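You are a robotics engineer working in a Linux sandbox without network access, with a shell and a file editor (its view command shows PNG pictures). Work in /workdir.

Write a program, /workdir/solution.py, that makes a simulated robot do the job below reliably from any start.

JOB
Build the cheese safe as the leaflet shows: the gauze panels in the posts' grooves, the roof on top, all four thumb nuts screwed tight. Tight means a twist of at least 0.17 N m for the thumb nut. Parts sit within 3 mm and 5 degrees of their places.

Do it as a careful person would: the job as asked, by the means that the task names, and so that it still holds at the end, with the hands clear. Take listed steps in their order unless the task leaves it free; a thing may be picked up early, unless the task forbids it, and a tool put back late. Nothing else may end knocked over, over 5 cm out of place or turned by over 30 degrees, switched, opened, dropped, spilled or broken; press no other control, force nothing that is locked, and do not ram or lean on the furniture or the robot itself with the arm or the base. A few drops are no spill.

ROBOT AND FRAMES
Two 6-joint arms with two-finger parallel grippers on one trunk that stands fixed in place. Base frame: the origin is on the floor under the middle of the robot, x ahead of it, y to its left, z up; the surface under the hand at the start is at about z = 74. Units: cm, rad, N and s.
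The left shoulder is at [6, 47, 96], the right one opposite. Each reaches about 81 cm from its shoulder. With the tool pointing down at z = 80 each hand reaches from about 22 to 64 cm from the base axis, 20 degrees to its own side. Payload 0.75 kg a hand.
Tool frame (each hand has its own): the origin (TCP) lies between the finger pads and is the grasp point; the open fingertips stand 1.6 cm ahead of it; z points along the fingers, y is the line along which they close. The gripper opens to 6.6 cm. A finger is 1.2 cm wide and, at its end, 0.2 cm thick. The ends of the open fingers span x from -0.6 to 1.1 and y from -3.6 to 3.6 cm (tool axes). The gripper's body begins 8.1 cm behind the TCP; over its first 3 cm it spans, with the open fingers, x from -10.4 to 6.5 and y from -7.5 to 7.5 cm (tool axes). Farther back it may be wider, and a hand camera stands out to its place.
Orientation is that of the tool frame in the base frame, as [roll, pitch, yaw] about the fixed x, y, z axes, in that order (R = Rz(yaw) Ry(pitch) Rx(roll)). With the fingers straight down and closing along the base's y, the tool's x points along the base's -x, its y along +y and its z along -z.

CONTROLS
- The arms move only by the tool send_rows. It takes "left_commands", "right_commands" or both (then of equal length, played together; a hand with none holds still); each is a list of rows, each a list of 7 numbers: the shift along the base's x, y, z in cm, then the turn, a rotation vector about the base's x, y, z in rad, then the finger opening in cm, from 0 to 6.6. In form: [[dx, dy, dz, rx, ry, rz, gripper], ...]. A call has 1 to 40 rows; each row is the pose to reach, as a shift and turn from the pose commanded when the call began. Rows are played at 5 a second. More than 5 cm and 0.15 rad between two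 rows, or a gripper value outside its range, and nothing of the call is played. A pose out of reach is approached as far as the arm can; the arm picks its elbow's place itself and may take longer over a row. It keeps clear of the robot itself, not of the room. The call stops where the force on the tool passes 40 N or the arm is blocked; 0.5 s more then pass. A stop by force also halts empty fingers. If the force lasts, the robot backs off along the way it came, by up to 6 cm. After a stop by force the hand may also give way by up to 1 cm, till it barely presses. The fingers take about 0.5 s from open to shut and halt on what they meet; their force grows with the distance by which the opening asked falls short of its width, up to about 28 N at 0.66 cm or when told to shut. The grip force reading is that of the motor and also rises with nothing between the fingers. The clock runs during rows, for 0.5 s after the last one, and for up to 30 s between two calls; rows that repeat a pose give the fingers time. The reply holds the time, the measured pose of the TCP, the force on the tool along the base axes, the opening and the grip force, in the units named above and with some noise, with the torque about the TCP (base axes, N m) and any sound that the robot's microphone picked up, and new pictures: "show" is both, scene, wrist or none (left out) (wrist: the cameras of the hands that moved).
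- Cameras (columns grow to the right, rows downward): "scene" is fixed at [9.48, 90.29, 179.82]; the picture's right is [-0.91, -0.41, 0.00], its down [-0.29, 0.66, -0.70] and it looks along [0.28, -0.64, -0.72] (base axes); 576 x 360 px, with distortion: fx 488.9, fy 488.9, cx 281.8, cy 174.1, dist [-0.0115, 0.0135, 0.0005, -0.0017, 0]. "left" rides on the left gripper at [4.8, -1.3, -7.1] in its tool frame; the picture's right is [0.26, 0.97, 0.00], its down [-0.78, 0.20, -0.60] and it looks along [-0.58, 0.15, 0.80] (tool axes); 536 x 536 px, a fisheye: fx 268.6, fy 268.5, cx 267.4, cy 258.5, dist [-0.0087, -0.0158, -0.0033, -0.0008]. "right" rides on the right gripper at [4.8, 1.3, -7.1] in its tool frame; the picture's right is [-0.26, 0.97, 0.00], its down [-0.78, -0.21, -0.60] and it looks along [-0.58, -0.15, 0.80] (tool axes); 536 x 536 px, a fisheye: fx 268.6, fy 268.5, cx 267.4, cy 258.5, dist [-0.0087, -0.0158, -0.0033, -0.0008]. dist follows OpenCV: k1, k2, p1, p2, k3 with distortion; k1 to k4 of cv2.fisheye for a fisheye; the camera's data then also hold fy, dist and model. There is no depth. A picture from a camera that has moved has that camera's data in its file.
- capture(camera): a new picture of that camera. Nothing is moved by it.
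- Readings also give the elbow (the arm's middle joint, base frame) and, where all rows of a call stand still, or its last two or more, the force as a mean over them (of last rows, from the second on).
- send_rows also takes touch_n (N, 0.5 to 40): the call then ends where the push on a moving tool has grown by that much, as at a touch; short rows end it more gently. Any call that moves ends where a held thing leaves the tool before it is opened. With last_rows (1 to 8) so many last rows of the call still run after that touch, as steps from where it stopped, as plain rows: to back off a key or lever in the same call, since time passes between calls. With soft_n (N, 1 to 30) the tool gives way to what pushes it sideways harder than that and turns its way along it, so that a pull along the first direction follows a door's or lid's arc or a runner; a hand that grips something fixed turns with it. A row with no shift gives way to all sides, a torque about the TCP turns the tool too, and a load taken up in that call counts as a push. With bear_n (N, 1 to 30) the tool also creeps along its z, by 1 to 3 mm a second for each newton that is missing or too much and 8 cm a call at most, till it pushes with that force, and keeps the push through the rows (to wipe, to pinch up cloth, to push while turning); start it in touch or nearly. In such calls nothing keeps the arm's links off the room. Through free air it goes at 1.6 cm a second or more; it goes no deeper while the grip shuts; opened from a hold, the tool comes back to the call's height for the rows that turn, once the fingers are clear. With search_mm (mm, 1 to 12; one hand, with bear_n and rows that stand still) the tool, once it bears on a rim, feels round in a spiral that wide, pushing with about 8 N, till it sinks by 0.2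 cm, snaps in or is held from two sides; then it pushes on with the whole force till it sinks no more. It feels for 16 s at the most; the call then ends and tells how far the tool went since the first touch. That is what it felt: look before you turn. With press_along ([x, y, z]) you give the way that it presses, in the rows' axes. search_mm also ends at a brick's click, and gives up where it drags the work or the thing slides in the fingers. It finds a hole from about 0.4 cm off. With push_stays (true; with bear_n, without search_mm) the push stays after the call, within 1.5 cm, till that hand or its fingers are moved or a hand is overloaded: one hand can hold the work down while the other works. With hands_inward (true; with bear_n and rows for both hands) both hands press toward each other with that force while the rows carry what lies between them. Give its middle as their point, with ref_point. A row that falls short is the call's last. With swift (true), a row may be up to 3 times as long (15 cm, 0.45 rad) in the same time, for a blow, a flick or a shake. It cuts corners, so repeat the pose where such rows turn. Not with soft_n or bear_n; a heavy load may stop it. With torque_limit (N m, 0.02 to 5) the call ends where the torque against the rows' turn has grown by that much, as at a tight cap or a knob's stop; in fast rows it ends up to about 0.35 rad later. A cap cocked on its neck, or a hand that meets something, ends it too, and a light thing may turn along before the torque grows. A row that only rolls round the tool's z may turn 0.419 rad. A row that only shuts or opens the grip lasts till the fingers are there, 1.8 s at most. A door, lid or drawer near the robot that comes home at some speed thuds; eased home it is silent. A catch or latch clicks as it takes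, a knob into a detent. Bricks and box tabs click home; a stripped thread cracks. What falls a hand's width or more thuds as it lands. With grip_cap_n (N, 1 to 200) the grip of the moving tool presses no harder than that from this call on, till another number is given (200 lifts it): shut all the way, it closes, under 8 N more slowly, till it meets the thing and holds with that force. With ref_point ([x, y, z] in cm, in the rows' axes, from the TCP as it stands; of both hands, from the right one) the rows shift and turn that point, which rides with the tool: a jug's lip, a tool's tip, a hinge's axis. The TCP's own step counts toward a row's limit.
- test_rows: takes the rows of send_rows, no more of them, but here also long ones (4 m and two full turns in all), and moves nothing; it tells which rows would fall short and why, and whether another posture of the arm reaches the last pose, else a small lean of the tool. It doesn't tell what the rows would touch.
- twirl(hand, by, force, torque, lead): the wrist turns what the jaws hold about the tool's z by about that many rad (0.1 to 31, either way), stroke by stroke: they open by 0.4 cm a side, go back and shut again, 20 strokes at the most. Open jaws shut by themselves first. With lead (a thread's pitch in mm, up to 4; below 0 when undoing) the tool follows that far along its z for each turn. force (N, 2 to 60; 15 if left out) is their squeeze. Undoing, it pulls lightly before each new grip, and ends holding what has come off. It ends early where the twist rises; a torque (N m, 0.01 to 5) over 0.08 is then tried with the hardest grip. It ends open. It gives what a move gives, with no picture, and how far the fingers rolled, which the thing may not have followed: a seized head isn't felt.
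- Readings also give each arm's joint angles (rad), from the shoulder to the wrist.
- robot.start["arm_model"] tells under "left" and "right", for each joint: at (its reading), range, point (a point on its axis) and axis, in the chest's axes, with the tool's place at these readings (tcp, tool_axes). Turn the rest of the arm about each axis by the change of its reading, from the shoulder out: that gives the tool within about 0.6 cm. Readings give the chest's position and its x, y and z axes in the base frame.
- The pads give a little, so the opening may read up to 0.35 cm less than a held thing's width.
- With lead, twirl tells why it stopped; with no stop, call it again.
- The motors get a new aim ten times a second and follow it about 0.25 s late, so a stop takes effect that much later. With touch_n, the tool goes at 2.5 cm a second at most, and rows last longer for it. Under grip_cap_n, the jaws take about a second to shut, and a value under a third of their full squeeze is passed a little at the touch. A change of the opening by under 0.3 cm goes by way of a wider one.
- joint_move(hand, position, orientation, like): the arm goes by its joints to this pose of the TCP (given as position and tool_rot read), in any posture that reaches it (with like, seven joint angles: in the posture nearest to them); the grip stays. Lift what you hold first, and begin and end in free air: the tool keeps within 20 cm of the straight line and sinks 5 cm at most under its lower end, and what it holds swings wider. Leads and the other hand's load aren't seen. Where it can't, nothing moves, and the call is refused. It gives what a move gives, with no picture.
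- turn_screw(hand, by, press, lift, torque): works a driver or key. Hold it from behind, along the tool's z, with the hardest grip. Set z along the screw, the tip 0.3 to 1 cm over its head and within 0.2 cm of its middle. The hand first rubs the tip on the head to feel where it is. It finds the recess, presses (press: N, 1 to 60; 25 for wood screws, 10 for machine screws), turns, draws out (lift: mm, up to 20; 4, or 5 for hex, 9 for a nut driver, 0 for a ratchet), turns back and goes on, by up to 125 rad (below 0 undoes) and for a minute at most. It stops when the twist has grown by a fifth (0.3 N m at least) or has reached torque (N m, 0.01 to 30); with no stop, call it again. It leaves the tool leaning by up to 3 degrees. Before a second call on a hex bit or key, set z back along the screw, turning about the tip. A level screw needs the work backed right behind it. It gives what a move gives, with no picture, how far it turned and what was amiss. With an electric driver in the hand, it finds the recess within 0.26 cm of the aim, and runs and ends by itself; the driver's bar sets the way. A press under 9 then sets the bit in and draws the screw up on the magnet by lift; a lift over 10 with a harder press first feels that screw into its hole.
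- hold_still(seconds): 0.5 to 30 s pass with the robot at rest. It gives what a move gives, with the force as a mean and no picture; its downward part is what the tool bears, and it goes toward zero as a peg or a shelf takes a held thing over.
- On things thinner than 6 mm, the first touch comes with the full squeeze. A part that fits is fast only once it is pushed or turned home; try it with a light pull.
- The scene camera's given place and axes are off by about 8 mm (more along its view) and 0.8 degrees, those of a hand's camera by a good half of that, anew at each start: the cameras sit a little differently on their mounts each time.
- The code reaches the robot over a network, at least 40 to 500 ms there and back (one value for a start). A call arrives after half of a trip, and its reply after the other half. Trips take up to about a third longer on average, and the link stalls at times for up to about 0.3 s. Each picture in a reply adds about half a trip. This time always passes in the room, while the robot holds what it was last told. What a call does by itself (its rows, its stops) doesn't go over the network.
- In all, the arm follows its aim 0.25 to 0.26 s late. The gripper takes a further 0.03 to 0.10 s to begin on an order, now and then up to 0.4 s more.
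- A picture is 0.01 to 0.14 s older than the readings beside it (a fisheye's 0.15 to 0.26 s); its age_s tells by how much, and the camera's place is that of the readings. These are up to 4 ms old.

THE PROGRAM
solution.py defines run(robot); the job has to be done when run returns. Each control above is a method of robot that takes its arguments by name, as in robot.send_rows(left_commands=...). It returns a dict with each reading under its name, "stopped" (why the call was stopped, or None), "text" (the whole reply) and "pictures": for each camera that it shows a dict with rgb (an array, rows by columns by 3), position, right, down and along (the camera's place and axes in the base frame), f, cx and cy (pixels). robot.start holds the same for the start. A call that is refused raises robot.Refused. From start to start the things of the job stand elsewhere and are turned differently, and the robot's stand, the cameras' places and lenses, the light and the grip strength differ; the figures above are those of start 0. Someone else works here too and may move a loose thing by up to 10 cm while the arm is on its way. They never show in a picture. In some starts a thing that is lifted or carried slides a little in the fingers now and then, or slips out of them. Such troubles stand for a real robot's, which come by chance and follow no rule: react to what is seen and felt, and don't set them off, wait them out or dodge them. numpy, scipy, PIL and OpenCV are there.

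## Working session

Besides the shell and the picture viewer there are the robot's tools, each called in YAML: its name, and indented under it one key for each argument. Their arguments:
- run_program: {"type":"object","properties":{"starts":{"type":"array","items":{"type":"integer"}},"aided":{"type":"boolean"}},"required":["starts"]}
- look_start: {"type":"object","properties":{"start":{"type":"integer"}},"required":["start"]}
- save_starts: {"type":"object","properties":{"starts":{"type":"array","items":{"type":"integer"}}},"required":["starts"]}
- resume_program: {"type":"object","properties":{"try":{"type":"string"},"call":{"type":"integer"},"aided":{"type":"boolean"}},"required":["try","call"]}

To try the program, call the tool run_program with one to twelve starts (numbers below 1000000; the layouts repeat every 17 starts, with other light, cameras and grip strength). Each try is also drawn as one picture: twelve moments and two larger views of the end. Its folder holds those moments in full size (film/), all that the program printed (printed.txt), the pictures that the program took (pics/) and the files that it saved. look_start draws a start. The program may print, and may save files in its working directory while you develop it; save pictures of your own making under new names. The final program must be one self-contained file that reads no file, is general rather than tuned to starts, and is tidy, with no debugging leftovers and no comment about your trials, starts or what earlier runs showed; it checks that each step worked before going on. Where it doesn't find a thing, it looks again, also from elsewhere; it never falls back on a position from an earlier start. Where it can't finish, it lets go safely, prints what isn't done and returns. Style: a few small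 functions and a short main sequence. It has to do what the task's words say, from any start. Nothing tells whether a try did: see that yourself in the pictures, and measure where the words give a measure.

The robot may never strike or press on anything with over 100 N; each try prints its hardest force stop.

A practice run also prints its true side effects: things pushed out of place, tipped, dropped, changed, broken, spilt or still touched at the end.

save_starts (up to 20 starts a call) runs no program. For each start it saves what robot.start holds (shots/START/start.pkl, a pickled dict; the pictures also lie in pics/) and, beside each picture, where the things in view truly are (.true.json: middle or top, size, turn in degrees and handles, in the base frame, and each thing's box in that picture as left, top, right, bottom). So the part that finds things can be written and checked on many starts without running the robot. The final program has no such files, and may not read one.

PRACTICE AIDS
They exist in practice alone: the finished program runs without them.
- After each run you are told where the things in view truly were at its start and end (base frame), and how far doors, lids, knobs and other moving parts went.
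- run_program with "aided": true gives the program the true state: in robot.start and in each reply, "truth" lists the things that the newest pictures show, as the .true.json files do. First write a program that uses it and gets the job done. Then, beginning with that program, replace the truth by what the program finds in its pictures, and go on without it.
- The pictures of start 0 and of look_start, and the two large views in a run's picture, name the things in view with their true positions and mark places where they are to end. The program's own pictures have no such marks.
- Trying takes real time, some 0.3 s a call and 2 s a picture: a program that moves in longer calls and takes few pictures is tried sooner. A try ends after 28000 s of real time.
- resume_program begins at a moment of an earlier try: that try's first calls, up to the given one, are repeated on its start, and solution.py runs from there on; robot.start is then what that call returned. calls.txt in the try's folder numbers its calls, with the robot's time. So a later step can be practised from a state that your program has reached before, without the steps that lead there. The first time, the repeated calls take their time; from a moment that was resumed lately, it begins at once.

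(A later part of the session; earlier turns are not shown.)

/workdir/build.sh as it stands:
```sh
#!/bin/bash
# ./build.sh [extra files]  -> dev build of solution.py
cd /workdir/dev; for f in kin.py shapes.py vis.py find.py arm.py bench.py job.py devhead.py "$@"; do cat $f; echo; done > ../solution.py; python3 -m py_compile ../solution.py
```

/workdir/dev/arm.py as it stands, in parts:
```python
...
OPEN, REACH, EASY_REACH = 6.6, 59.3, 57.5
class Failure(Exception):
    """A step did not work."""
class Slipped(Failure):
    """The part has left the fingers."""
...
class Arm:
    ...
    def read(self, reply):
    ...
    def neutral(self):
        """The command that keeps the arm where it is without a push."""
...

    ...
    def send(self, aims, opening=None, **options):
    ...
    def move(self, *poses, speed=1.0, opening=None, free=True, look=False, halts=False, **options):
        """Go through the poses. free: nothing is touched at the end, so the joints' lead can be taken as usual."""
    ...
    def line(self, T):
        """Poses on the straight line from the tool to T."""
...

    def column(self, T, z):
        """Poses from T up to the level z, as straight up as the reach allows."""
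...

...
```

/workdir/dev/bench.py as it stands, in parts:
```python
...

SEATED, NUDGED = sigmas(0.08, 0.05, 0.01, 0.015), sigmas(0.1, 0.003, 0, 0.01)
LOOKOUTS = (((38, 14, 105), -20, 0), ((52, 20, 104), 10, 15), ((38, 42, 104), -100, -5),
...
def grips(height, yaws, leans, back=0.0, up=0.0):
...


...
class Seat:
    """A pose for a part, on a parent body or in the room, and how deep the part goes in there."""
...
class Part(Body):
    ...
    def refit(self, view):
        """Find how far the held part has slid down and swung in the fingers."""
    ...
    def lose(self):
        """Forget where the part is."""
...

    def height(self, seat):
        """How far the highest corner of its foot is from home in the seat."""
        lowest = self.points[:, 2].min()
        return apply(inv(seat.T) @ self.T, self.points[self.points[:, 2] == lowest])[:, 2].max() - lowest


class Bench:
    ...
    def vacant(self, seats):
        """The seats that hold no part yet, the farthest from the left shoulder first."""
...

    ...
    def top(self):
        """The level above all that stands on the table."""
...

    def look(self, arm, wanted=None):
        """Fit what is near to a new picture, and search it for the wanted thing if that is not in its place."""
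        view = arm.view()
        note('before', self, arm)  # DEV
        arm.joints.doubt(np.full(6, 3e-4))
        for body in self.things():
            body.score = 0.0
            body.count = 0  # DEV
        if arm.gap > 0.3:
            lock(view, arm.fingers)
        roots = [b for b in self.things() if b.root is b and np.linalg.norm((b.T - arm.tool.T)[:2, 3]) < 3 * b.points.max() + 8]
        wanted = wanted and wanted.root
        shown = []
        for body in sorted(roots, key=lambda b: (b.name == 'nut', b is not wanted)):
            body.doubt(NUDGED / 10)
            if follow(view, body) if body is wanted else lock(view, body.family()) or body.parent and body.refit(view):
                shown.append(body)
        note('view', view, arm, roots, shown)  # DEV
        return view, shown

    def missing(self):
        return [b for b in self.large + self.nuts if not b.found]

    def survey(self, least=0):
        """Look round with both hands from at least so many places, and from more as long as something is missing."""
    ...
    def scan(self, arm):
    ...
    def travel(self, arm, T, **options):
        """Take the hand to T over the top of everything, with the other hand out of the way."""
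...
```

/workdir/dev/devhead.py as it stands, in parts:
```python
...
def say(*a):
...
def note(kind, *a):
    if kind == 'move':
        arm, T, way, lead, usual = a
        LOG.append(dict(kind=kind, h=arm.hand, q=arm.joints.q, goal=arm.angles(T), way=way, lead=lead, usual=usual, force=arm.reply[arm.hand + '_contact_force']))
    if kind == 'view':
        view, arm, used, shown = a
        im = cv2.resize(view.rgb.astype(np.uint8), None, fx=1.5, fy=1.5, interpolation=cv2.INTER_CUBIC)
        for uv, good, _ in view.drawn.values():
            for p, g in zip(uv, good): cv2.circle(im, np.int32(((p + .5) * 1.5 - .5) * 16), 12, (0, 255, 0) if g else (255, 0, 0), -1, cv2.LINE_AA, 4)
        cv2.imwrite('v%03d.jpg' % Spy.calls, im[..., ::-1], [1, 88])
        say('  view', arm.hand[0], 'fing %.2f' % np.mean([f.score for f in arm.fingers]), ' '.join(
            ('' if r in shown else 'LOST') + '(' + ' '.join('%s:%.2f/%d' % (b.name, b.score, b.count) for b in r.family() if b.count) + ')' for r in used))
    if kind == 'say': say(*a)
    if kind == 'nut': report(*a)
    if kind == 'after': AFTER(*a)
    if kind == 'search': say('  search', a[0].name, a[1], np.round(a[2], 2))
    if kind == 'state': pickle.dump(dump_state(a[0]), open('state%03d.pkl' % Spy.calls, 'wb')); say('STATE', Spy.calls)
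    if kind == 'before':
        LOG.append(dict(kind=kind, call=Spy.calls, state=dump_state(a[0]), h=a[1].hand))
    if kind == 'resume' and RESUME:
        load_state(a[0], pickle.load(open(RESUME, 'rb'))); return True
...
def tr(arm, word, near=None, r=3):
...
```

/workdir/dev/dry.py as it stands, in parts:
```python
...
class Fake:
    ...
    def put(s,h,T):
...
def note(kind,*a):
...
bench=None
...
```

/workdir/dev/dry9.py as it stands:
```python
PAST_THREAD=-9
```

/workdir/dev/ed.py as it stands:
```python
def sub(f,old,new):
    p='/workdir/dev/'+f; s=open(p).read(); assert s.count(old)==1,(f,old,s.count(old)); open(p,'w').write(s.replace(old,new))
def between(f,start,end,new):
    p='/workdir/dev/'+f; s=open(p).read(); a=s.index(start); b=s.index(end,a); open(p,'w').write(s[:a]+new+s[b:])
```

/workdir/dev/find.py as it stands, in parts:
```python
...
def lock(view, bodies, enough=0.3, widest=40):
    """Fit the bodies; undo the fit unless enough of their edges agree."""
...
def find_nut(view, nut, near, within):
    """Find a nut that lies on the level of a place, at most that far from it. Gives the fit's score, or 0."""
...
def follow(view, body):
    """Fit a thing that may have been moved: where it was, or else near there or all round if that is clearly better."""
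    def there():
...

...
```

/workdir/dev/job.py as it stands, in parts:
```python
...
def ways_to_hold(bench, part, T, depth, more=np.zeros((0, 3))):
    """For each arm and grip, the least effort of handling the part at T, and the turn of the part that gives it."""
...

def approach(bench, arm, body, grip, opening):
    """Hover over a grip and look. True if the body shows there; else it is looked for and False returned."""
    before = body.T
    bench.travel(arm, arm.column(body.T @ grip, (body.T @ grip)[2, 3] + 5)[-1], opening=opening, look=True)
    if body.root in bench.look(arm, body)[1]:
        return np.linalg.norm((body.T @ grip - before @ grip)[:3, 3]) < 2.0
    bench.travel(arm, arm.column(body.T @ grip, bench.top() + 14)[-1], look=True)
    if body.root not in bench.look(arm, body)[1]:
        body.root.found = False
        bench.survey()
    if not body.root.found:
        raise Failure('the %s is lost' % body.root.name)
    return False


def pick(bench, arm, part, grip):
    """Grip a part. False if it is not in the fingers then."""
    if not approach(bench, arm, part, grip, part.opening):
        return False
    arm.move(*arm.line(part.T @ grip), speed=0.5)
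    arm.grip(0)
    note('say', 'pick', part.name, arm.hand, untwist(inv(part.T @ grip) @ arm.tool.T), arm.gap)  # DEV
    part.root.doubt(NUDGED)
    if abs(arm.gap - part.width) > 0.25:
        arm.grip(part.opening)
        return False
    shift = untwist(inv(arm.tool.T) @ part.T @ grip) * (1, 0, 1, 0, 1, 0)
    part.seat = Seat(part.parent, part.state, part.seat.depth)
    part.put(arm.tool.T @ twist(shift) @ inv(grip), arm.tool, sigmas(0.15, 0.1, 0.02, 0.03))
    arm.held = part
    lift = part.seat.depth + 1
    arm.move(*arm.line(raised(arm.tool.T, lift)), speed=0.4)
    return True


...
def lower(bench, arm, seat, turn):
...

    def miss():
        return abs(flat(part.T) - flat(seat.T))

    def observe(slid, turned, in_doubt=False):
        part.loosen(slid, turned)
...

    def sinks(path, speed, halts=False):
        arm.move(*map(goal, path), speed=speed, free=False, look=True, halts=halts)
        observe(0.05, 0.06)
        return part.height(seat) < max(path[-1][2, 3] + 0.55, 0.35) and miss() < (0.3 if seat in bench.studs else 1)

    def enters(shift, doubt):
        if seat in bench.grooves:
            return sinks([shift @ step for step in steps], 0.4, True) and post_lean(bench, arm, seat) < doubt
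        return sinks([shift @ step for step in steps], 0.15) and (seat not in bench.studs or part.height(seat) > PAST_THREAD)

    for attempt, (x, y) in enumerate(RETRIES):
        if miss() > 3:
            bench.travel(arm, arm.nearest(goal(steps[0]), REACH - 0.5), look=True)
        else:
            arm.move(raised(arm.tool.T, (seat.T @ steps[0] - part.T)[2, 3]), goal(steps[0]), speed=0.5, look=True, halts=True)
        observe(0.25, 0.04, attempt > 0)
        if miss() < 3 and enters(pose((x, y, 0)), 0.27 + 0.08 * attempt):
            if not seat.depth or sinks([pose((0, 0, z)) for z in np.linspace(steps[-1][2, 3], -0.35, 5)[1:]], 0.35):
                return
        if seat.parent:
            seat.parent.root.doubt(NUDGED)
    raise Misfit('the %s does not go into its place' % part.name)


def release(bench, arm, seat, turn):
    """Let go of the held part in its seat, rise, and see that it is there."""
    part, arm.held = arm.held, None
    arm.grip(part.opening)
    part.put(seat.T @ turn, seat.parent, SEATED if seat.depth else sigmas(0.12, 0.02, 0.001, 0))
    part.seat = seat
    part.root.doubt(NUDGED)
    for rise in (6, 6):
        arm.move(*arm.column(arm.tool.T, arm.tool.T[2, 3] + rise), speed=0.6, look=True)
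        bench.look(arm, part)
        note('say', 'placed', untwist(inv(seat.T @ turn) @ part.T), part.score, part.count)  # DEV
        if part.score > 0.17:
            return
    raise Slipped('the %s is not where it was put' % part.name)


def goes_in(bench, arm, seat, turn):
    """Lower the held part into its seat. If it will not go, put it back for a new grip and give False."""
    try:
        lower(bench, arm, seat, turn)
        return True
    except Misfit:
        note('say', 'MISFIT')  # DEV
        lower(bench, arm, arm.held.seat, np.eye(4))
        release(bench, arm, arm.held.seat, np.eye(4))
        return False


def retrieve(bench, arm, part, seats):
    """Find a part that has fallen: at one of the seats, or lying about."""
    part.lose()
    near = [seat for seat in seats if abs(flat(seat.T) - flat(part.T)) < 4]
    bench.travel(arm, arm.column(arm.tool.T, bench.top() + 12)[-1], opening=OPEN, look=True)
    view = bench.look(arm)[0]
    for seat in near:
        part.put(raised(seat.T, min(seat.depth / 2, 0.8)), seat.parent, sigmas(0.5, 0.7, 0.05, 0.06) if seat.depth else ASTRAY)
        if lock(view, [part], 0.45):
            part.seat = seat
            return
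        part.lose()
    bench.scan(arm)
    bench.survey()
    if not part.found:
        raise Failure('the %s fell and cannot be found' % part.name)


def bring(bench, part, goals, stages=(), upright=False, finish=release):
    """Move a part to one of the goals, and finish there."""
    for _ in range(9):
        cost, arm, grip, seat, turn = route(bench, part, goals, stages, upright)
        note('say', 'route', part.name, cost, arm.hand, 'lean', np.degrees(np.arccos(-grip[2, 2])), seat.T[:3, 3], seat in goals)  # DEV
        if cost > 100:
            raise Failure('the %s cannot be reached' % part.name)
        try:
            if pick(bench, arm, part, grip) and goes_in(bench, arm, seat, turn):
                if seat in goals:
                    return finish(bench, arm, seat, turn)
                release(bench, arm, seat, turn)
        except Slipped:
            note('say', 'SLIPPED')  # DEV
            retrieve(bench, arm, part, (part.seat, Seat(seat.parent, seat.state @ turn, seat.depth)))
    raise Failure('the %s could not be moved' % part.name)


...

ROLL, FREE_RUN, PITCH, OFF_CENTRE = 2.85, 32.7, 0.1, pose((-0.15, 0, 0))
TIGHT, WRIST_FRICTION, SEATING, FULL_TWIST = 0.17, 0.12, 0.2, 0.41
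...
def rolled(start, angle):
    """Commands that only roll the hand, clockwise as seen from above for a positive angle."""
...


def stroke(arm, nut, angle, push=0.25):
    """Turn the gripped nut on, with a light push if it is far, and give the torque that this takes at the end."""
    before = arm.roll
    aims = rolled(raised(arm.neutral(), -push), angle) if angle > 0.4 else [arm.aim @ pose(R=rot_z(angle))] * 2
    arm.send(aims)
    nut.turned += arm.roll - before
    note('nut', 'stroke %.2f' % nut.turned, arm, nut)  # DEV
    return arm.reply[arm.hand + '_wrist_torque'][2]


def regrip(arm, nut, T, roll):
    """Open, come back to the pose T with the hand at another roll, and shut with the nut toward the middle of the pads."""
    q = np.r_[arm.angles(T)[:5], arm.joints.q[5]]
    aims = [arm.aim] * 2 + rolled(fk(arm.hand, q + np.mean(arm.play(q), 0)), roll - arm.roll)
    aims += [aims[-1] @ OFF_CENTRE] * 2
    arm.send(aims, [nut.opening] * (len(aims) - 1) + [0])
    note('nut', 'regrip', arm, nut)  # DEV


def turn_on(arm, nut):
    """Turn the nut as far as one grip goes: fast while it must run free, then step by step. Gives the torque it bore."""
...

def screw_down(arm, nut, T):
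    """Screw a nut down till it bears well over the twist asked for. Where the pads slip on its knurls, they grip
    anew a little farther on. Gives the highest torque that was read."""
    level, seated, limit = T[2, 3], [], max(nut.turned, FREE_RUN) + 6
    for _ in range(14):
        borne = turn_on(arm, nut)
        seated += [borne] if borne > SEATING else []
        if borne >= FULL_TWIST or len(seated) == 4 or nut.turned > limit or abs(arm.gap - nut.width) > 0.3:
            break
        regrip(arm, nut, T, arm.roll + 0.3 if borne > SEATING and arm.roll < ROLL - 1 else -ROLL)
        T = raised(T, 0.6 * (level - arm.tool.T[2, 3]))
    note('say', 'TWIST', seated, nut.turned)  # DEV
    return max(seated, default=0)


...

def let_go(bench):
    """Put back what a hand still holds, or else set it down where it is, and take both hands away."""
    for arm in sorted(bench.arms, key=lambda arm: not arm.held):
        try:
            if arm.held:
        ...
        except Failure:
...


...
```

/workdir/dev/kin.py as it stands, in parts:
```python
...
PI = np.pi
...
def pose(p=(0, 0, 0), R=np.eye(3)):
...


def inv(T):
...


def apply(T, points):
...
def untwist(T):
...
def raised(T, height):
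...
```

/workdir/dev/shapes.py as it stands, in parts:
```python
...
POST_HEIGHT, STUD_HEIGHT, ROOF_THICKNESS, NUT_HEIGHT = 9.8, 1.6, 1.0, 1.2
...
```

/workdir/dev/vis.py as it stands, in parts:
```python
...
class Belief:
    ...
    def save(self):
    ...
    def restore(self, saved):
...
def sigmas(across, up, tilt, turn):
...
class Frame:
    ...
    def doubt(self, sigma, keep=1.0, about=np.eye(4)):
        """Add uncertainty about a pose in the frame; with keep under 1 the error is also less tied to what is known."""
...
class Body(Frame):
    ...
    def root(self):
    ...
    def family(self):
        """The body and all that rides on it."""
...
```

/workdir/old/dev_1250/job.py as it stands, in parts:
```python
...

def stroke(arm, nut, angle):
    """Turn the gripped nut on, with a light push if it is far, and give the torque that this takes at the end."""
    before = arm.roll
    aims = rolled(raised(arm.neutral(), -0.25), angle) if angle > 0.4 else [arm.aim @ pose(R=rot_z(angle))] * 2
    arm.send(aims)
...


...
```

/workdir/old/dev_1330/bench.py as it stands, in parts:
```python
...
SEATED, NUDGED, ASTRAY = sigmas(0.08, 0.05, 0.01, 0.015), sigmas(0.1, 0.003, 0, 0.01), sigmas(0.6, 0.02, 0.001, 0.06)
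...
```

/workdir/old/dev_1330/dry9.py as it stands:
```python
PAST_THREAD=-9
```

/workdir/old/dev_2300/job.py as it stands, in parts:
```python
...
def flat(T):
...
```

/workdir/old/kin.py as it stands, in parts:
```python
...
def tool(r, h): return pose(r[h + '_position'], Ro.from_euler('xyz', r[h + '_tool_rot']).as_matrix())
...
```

```bash
cd /workdir; python3 - <<'EOF'
exec(open('/workdir/dev/ed.py').read())
sub('bench.py',"SEATED, NUDGED = sigmas(0.08, 0.05, 0.01, 0.015), sigmas(0.1, 0.003, 0, 0.01)","SEATED, SET_DOWN, NUDGED = sigmas(0.08, 0.05, 0.01, 0.015), sigmas(0.12, 0.02, 0.001, 0), sigmas(0.1, 0.003, 0, 0.01)")
between('bench.py',"        wanted = wanted and wanted.root\n","    def missing(",'''        needed, shown = wanted and wanted.root, []
        for body in sorted(roots, key=lambda b: (b.name == 'nut', b is not needed)):
            body.doubt(NUDGED / 10)
            if follow(view, body) if body is needed else lock(view, body.family()) or body.parent and body.refit(view):
                shown.append(body)
        if wanted in self.nuts and needed is self.base and wanted.score < 0.45:
            self.look_beside(view, wanted)
        note('view', view, arm, roots, shown)  # DEV
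        return view, shown

    def look_beside(self, view, nut):
        """If a nut shows on the roof away from its seat, take it to lie there."""
        saved = self.belief.save()
        if find_nut(view, nut, apply(self.roof.T, (0, 0, ROOF_THICKNESS)), 14) and nut.off(nut.seat) > 1:
            nut.seat = Seat(None, nut.T)
            note('say', 'FALLEN', nut.T[:3, 3], nut.score)  # DEV
        else:
            self.belief.restore(saved)

''')
sub('bench.py','''    def height(self, seat):
''','''    def off(self, seat):
        """How far it is beside the seat."""
        return abs(flat(self.T) - flat(seat.T))

    def height(self, seat):
''')
between('job.py',"def approach(","def pick(",'''def look_over(bench, arm, body):
    """Find a body again from high above, or else from all round."""
    bench.travel(arm, arm.column(arm.tool.T, bench.top() + 14)[-1], look=True)
    if body.root not in bench.look(arm, body)[1]:
        body.root.found = False
        bench.survey()
    if not body.root.found:
        raise Failure('the %s is lost' % body.root.name)


def approach(bench, arm, body, grip, opening):
    """Hover over a grip and look. True if the body shows there; else it is looked for and False returned."""
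    before = body.T @ grip
    bench.travel(arm, arm.column(before, before[2, 3] + 5)[-1], opening=opening, look=True)
    if body.root in bench.look(arm, body)[1] and np.linalg.norm((body.T @ grip - before)[:3, 3]) < 1.5:
        return True
    note('say', 'MOVED', body.name, untwist(inv(before) @ body.T @ grip))  # DEV
    look_over(bench, arm, body)
    return False


''')
sub('job.py','''        arm.grip(part.opening)
        return False
''','''        arm.grip(part.opening)
        look_over(bench, arm, part)
        return False
''')
sub('job.py','''    def miss():
        return abs(flat(part.T) - flat(seat.T))

''','')
sub('job.py',"and miss() < (0.3","and part.off(seat) < (0.3")
sub('job.py',"if miss() > 3:","if part.off(seat) > 3:")
sub('job.py',"if miss() < 3 and","if part.off(seat) < 3 and")
sub('job.py',"SEATED if seat.depth else sigmas(0.12, 0.02, 0.001, 0))","SEATED if seat.depth else SET_DOWN)")
sub('job.py',"        if part.score > 0.17:\n","        if part.score > 0.17 and part.seat is seat:\n")
between('job.py',"def retrieve(","def bring(",'''def retrieve(bench, arm, part, seats):
    """Find a part that has fallen: at one of the seats, or lying about."""
    part.lose()
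    bench.travel(arm, arm.column(arm.tool.T, bench.top() + 12)[-1], opening=OPEN, look=True)
    view = bench.look(arm)[0]
    for seat in [seat for seat in seats if part.off(seat) < 4]:
        part.put(raised(seat.T, min(seat.depth / 2, 0.8)), seat.parent, sigmas(0.5, 0.7, 0.05, 0.06) if seat.depth else ASTRAY)
        if lock(view, [part], 0.45) and (seat.depth or part.off(seat) < 0.9):
            part.seat = seat
            return
        part.lose()
    bench.scan(arm)
    bench.survey()
    if not part.found:
        raise Failure('the %s fell and cannot be found' % part.name)
    for stud in bench.studs:
        if part.off(stud) < 0.9:
            part.put(stud.T, bench.base, SET_DOWN)
            part.seat = stud


''')
sub('job.py','''            retrieve(bench, arm, part, (part.seat, Seat(seat.parent, seat.state @ turn, seat.depth)))
''','''            retrieve(bench, arm, part, (part.seat, Seat(seat.parent, seat.state @ turn, seat.depth) if seat.depth else seat))
            if part.seat in bench.studs:
                return
''')
sub('job.py',"ROLL, FREE_RUN, PITCH, OFF_CENTRE = 2.85, 32.7, 0.1,","ROLL, WELL_ON, FREE_RUN, PITCH, OFF_CENTRE = 2.85, 14, 32.7, 0.1,")
sub('job.py','''def stroke(arm, nut, angle, push=0.25):
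    """Turn the gripped nut on, with a light push if it is far, and give the torque that this takes at the end."""
    before = arm.roll
''','''def stroke(arm, nut, angle):
    """Turn the gripped nut on, with a light push if it is far, and give the torque that this takes at the end."""
    before, push = arm.roll, np.interp(nut.turned, (0, WELL_ON + 3), (0.8, 0.25))
''')
between('job.py',"def screw_down(","def let_go(",'''def screw_down(arm, nut, T, limit):
    """Screw a nut down till it bears well over the twist asked for, or has turned past a limit. Where the pads slip
    on its knurls, they grip anew a little farther on. Gives the highest torque that was read."""
    level, seated = T[2, 3], []
    for _ in range(14):
        borne = turn_on(arm, nut)
        seated += [borne] if borne > SEATING else []
        if borne >= FULL_TWIST or len(seated) == 4 or nut.turned > limit or abs(arm.gap - nut.width) > 0.3:
            break
        regrip(arm, nut, T, arm.roll + 0.3 if borne > SEATING and arm.roll < ROLL - 1 else -ROLL)
        T = raised(T, 0.6 * (level - arm.tool.T[2, 3]))
    note('say', 'TWIST', seated, nut.turned)  # DEV
    return max(seated, default=0)


def start_nut(bench, arm, seat, turn):
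    """Turn the nut that has been set on its stud into the thread."""
    arm.held.turned = 0.0
    stroke(arm, arm.held, ROLL - arm.roll)
    release(bench, arm, seat, raised(turn, -0.1))


def work_nut(bench, stud, tight):
    """Screw the nut on a stud part of the way down, or tight, and give the twist that it bore."""
    nut = next(nut for nut in bench.nuts if nut.seat is stud)
    costs, turns = ways_to_hold(bench, nut, nut.T, 0)
    a = costs[:, 0].argmin()
    arm, grip = bench.arms[a], turns[a, 0] @ nut.grips[0]
    if not approach(bench, arm, nut, grip, nut.opening) or nut.seat is not stud:
        return 0.0
    T = pose(np.r_[nut.T[:2, 3], bench.crown.T[2, 3] + ROOF_THICKNESS + 1.9], (nut.T @ grip)[:3, :3])
    arm.move(*arm.line(T @ OFF_CENTRE), speed=0.5)
    arm.grip(0)
    borne = screw_down(arm, nut, T, max(nut.turned, FREE_RUN) + 6 if tight else WELL_ON) - WRIST_FRICTION
    if abs(arm.gap - nut.width) > 0.3 and borne <= TIGHT:
        arm.grip(nut.opening)
        retrieve(bench, arm, nut, [stud])
    else:
        nut.put(raised(stud.T, max(-0.05 - nut.turned * PITCH / 2 / PI, ROOF_THICKNESS - STUD_HEIGHT)), bench.base, SET_DOWN)
        arm.grip(nut.opening)
        draw_back(bench, arm, nut)
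    return borne


def start_nuts(bench):
    """Set a nut on each bare stud and turn it well on."""
    bench.survey()
    if bench.missing():
        raise Failure('a thumb nut is not to be seen')
    stages = [Seat(bench.roof, pose((x, y, ROOF_THICKNESS))) for x in (-3.5, 3.5) for y in (-5.5, 5.5)]
    for _ in range(9):
        if not bench.vacant(bench.studs):
            return
        stud = bench.vacant(bench.studs)[0]
        nut = min((n for n in bench.nuts if n.seat not in bench.studs), key=lambda n: n.off(stud))
        bring(bench, nut, [stud], stages, upright=True, finish=start_nut)
        work_nut(bench, nut.seat, tight=False)
        note('state', bench)  # DEV
    raise Failure('a thumb nut does not stay on its stud')


def set_nuts(bench):
    """Start all four nuts, then tighten them crosswise."""
    for stud in bench.studs[::2] + bench.studs[1::2]:
        for margin in (0.08, 0.06, 0.03, 0, 0):
            start_nuts(bench)
            borne = work_nut(bench, stud, tight=True)
            if borne > TIGHT + margin:
                print('A thumb nut is tight, with a twist of about %.2f N m.' % borne)
                break
        else:
            raise Failure('a thumb nut does not come tight')


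''')
between('job.py',"def release(","def goes_in(",'''def draw_back(bench, arm, part):
    """Rise from a part that has been let go of, and tell whether it shows."""
    part.root.doubt(NUDGED)
    for _ in range(2):
        arm.move(*arm.column(arm.tool.T, arm.tool.T[2, 3] + 6), speed=0.6, look=True)
        bench.look(arm, part)
        note('say', 'placed', untwist(inv(part.seat.T) @ part.T), part.score, part.count)  # DEV
        if part.score > 0.17:
            return True
    return False


def release(bench, arm, seat, turn):
    """Let go of the held part in its seat, and see that it is there."""
    part, arm.held = arm.held, None
    arm.grip(part.opening)
    part.put(seat.T @ turn, seat.parent, SEATED if seat.depth else SET_DOWN)
    part.seat = seat
    if not draw_back(bench, arm, part) or part.seat is not seat:
        raise Slipped('the %s is not where it was put' % part.name)


''')
EOF
timeout 300 python3 dev/dry.py 8 12 /workdir/dev/dry9.py; grep -h "TWIST\|stroke [0-9]\.\|stroke 1[0-9]\." runs/031_start7[369]/trace.txt | cut -c1-150 | head -30
```

```text
A thumb nut is tight, with a twist of about 0.33 N m.
A thumb nut is tight, with a twist of about 0.33 N m.
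A thumb nut is tight, with a twist of about 0.33 N m.
A thumb nut is tight, with a twist of about 0.33 N m.
8 (33,7,-111 c11 e21) slideL0.00:1 (33,7,-111 c10 e21) poL24:5 poL0:1 poL0:1 poL0:0 paL10:2 paL10:2 paL0:1 paL0:1 roR20:3 nuR30*:39 nuR0:19 nuL30*:29 nuL0:8 nuL0:22 nuR30*:28 nuL0:8 | t577 c209 v99 (np.float64(1.7), 'hand left c53 None') 3s
A thumb nut is tight, with a twist of about 0.33 N m.
A thumb nut is tight, with a twist of about 0.33 N m.
A thumb nut is tight, with a twist of about 0.33 N m.
A thumb nut is tight, with a twist of about 0.33 N m.
12 (34,6,75 c20 e26) slideL0.00:0 (34,6,75 c19 e26) poL24:11 poL0:1 poL0:2 poL12:1 paL10:3 paL10:2 paL0:1 paL0:1 roR20:3 nuR0:12 nuR0:8 nuR15*:24 nuL0:8 nuR40*:45 nuL0:8 | t552 c203 v95 (np.float64(0.9), 'hand left c10 None') 3s
c179 t624 stroke 2.83 tz 0.05 roll 2.845 lead6 4 gap 2.40 gf 33.20 tool [0.03 0.05 1.99] [-4.3, -5.2, -2.5] nut [] roof []
c197 t678 stroke 2.81 tz 0.02 roll 2.835 lead6 -15 gap 2.30 gf 33.10 tool [-0.   -0.    1.97] [-5.9, 16.0, -5.4] nut [] roof []
c216 t741 stroke 2.93 tz 0.02 roll 2.836 lead6 -14 gap 2.39 gf 33.20 tool [0.04 0.02 2.02] [2.1, -1.9, 0.2] nut [] roof []
c235 t803 stroke 2.60 tz 0.00 roll 2.838 lead6 -12 gap 2.24 gf 32.80 tool [0.03 0.04 1.92] [-0.2, 0.7, -0.1] nut [] roof []
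c242 t825 stroke 5.65 tz 0.08 roll 2.838 lead6 12 gap 2.25 gf 33.20 tool [ 0.27 -0.    1.19] [7.2, 7.7, 6.1] nut [] roof []
c244 t834 stroke 11.32 tz 0.08 roll 2.832 lead6 17 gap 2.24 gf 32.90 tool [0.06 0.02 1.04] [-5.1, -6.2, 0.7] nut [] roof []
c246 t842 stroke 17.00 tz 0.01 roll 2.835 lead6 15 gap 2.22 gf 33.00 tool [ 0.04 -0.    1.18] [-3.3, -2.8, 0.1] nut [] roof []
c275 t893 TWIST [np.float64(0.43)] 35.64
c282 t912 stroke 5.19 tz 0.07 roll 2.838 lead6 -12 gap 2.21 gf 33.70 tool [ 0.09 -0.18  1.28] [-1.3, 1.4, 6.1] nut [] roof []
c284 t922 stroke 10.88 tz -0.01 roll 2.843 lead6 -7 gap 2.23 gf 32.40 tool [ 0.13 -0.2   1.23] [-3.9, 5.8, 1.1] nut [] roof []
c286 t931 stroke 16.57 tz 0.02 roll 2.842 lead6 -8 gap 2.20 gf 33.20 tool [ 0.08 -0.17  1.26] [2.8, -3.9, 1.2] nut [] roof []
c316 t988 TWIST [np.float64(0.235), np.float64(0.495)] 35.48
c322 t1003 stroke 5.87 tz -0.01 roll 2.839 lead6 -11 gap 2.22 gf 33.30 tool [ 0.1  -0.12  1.28] [4.4, -5.7, 3.7] nut [] roof []
c324 t1012 stroke 11.56 tz -0.01 roll 2.838 lead6 -12 gap 2.25 gf 33.10 tool [ 0.05 -0.    1.18] [-9.4, 8.7, -0.1] nut [] roof []
c326 t1022 stroke 17.24 tz 0.06 roll 2.835 lead6 -15 gap 2.25 gf 33.40 tool [0.09 0.03 1.27] [4.5, -3.7, 1.8] nut [] roof []
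c354 t1076 TWIST [np.float64(0.275), np.float64(0.45999999999999996)] 35.24
c360 t1092 stroke 5.64 tz 0.07 roll 2.835 lead6 -15 gap 2.37 gf 33.60 tool [ 0.02 -0.18  1.23] [-1.2, 0.1, 1.3] nut [] roof []
c362 t1101 stroke 11.32 tz 0.06 roll 2.833 lead6 -17 gap 2.39 gf 33.10 tool [0.01 0.04 0.96] [1.3, -3.5, 1.8] nut [] roof []
c364 t1109 stroke 16.99 tz 0.03 roll 2.832 lead6 -18 gap 2.21 gf 32.90 tool [-0.    0.04  1.09] [-0.4, 0.2, -0.9] nut [] roof []
c389 t1158 TWIST [np.float64(0.43999999999999995)] 35.03
c151 t545 stroke 2.67 tz -0.03 roll 2.841 lead6 8 gap 2.33 gf 33.10 tool [0.01 0.03 1.9 ] [-7.3, -12.5, -5.9] nut [] roof []
c169 t597 stroke 2.79 tz 0.02 roll 2.839 lead6 -12 gap 2.22 gf 33.20 tool [-0.03  0.08  2.06] [-4.0, 9.6, -4.6] nut [] roof []
c178 t625 stroke 2.88 tz 0.09 roll 2.839 lead6 -12 gap 2.25 gf 32.70 tool [-0.15  0.1   2.02] [-4.3, 2.8, -2.5] nut [] roof []
c197 t686 stroke 3.05 tz 0.06 roll 2.842 lead6 -8 gap 2.36 gf 32.90 tool [ 0.03 -0.02  1.91] [-0.3, 2.6, -3.3] nut [] roof []
c203 t704 stroke 6.09 tz 0.10 roll 2.833 lead6 -18 gap 2.24 gf 32.50 tool [ 0.16 -0.13  1.45] [-1.8, 0.3, 1.0] nut [] roof []
c205 t712 stroke 11.78 tz 0.10 roll 2.841 lead6 -9 gap 2.23 gf 32.90 tool [ 0.19 -0.    1.28] [-0.6, -0.9, -0.2] nut [] roof []
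c207 t721 stroke 17.47 tz -0.04 roll 2.841 lead6 -10 gap 2.21 gf 33.20 tool [0.22 0.04 1.22] [-1.8, -1.2, 0.9] nut [] roof []
c231 t770 TWIST [np.float64(0.20500000000000002), np.float64(0.445)] 34.88
c238 t789 stroke 5.34 tz 0.03 roll 2.839 lead6 10 gap 2.22 gf 33.40 tool [ 0.2  -0.02  1.38] [-3.4, -4.2, -2.4] nut [] roof []
c240 t797 stroke 11.02 tz 0.07 roll 2.841 lead6 8 gap 2.24 gf 33.30 tool [ 0.08 -0.07  1.44] [3.1, 4.4, -0.1] nut [] roof []
```

```bash
cd /workdir; python3 - <<'EOF'
exec(open('/workdir/dev/ed.py').read())
sub('job.py','''    aims = [arm.aim] * 2 + rolled(''','''    aims = [arm.neutral()] * 3 + rolled(''')
sub('job.py','''    arm.send(aims, [nut.opening] * (len(aims) - 1) + [0])''','''    arm.send(aims, [0] + [nut.opening] * (len(aims) - 2) + [0])''')
sub('job.py','''        if part.score > 0.17:
''','''        note('truth', arm, part)  # DEV
        if part.score > 0.17:
''')
sub('job.py','''
    def sinks(path''','''        note('truth', arm, part)  # DEV

    def sinks(path''')
sub('devhead.py',"    if kind == 'after'","""    if kind == 'truth' and a[1].name == 'nut' and a[0].reply.get('truth'): say('   true nut', tr(a[0], 'nut', a[1].T[:3, 3], 4), 'post', tr(a[0], 'post', a[1].T[:3, 3], 4), 'roof', tr(a[0], 'roof'))
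    if kind == 'after'""")
EOF
./build.sh; cat ts.sh
```

```text
# summary of a run: only unusual things
python3 - "$@" <<'P'
import sys,re,glob
for run in sys.argv[1:]:
  for d in sorted(glob.glob('/workdir/runs/%s*'%run)):
    L=[l.rstrip() for l in open(d+'/trace.txt')]; print('==',d[14:],L[-1].split()[:2]); out=[]; n=0; tq=[]
    for l in L:
        w=l.split(); c=w[0]
        if len(w)<3: continue
        if w[2]=='route':
            if out: out[-1]+='x%d'%n
            out.append('%s %s%s%d%s'%(c,w[3][:2],w[5][0].upper(),float(w[7]),'' if w[-1]=='True' else '*')); n=0
        elif w[2]=='at': n+=1
        elif w[2]=='post' and w[3]=='lean': out[-1]+='(%s)'%w[4]
        elif w[2]=='placed' and float(w[-2])<0.35: out[-1]+='[placed %s]'%w[-2]
        elif w[2]=='stroke' and float(w[5])>0.17: tq.append(w[5][1:])
        elif w[2]=='regrip' and tq: tq.append('|')
        elif w[2]=='TWIST': print('  ',c,'TWIST',w[-1][:5],' '.join(tq)); tq=[]
        elif w[2] in('STOP','SOUND','SLIPPED','slid','site') or w[2]=='search' and int(c[1:])>12: print('  ',re.sub(' +',' ',l)[:150])
        elif w[2]=='view' and 'LOST' in l and re.search(r'LOST\([^)]*/\d\d',l): print('  ',c,'LOST',re.findall(r'LOST\(([^)]*/\d\d[^)]*)',l)[0][:90])
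    print('  ','; '.join(out)+'x%d'%n)
P
```

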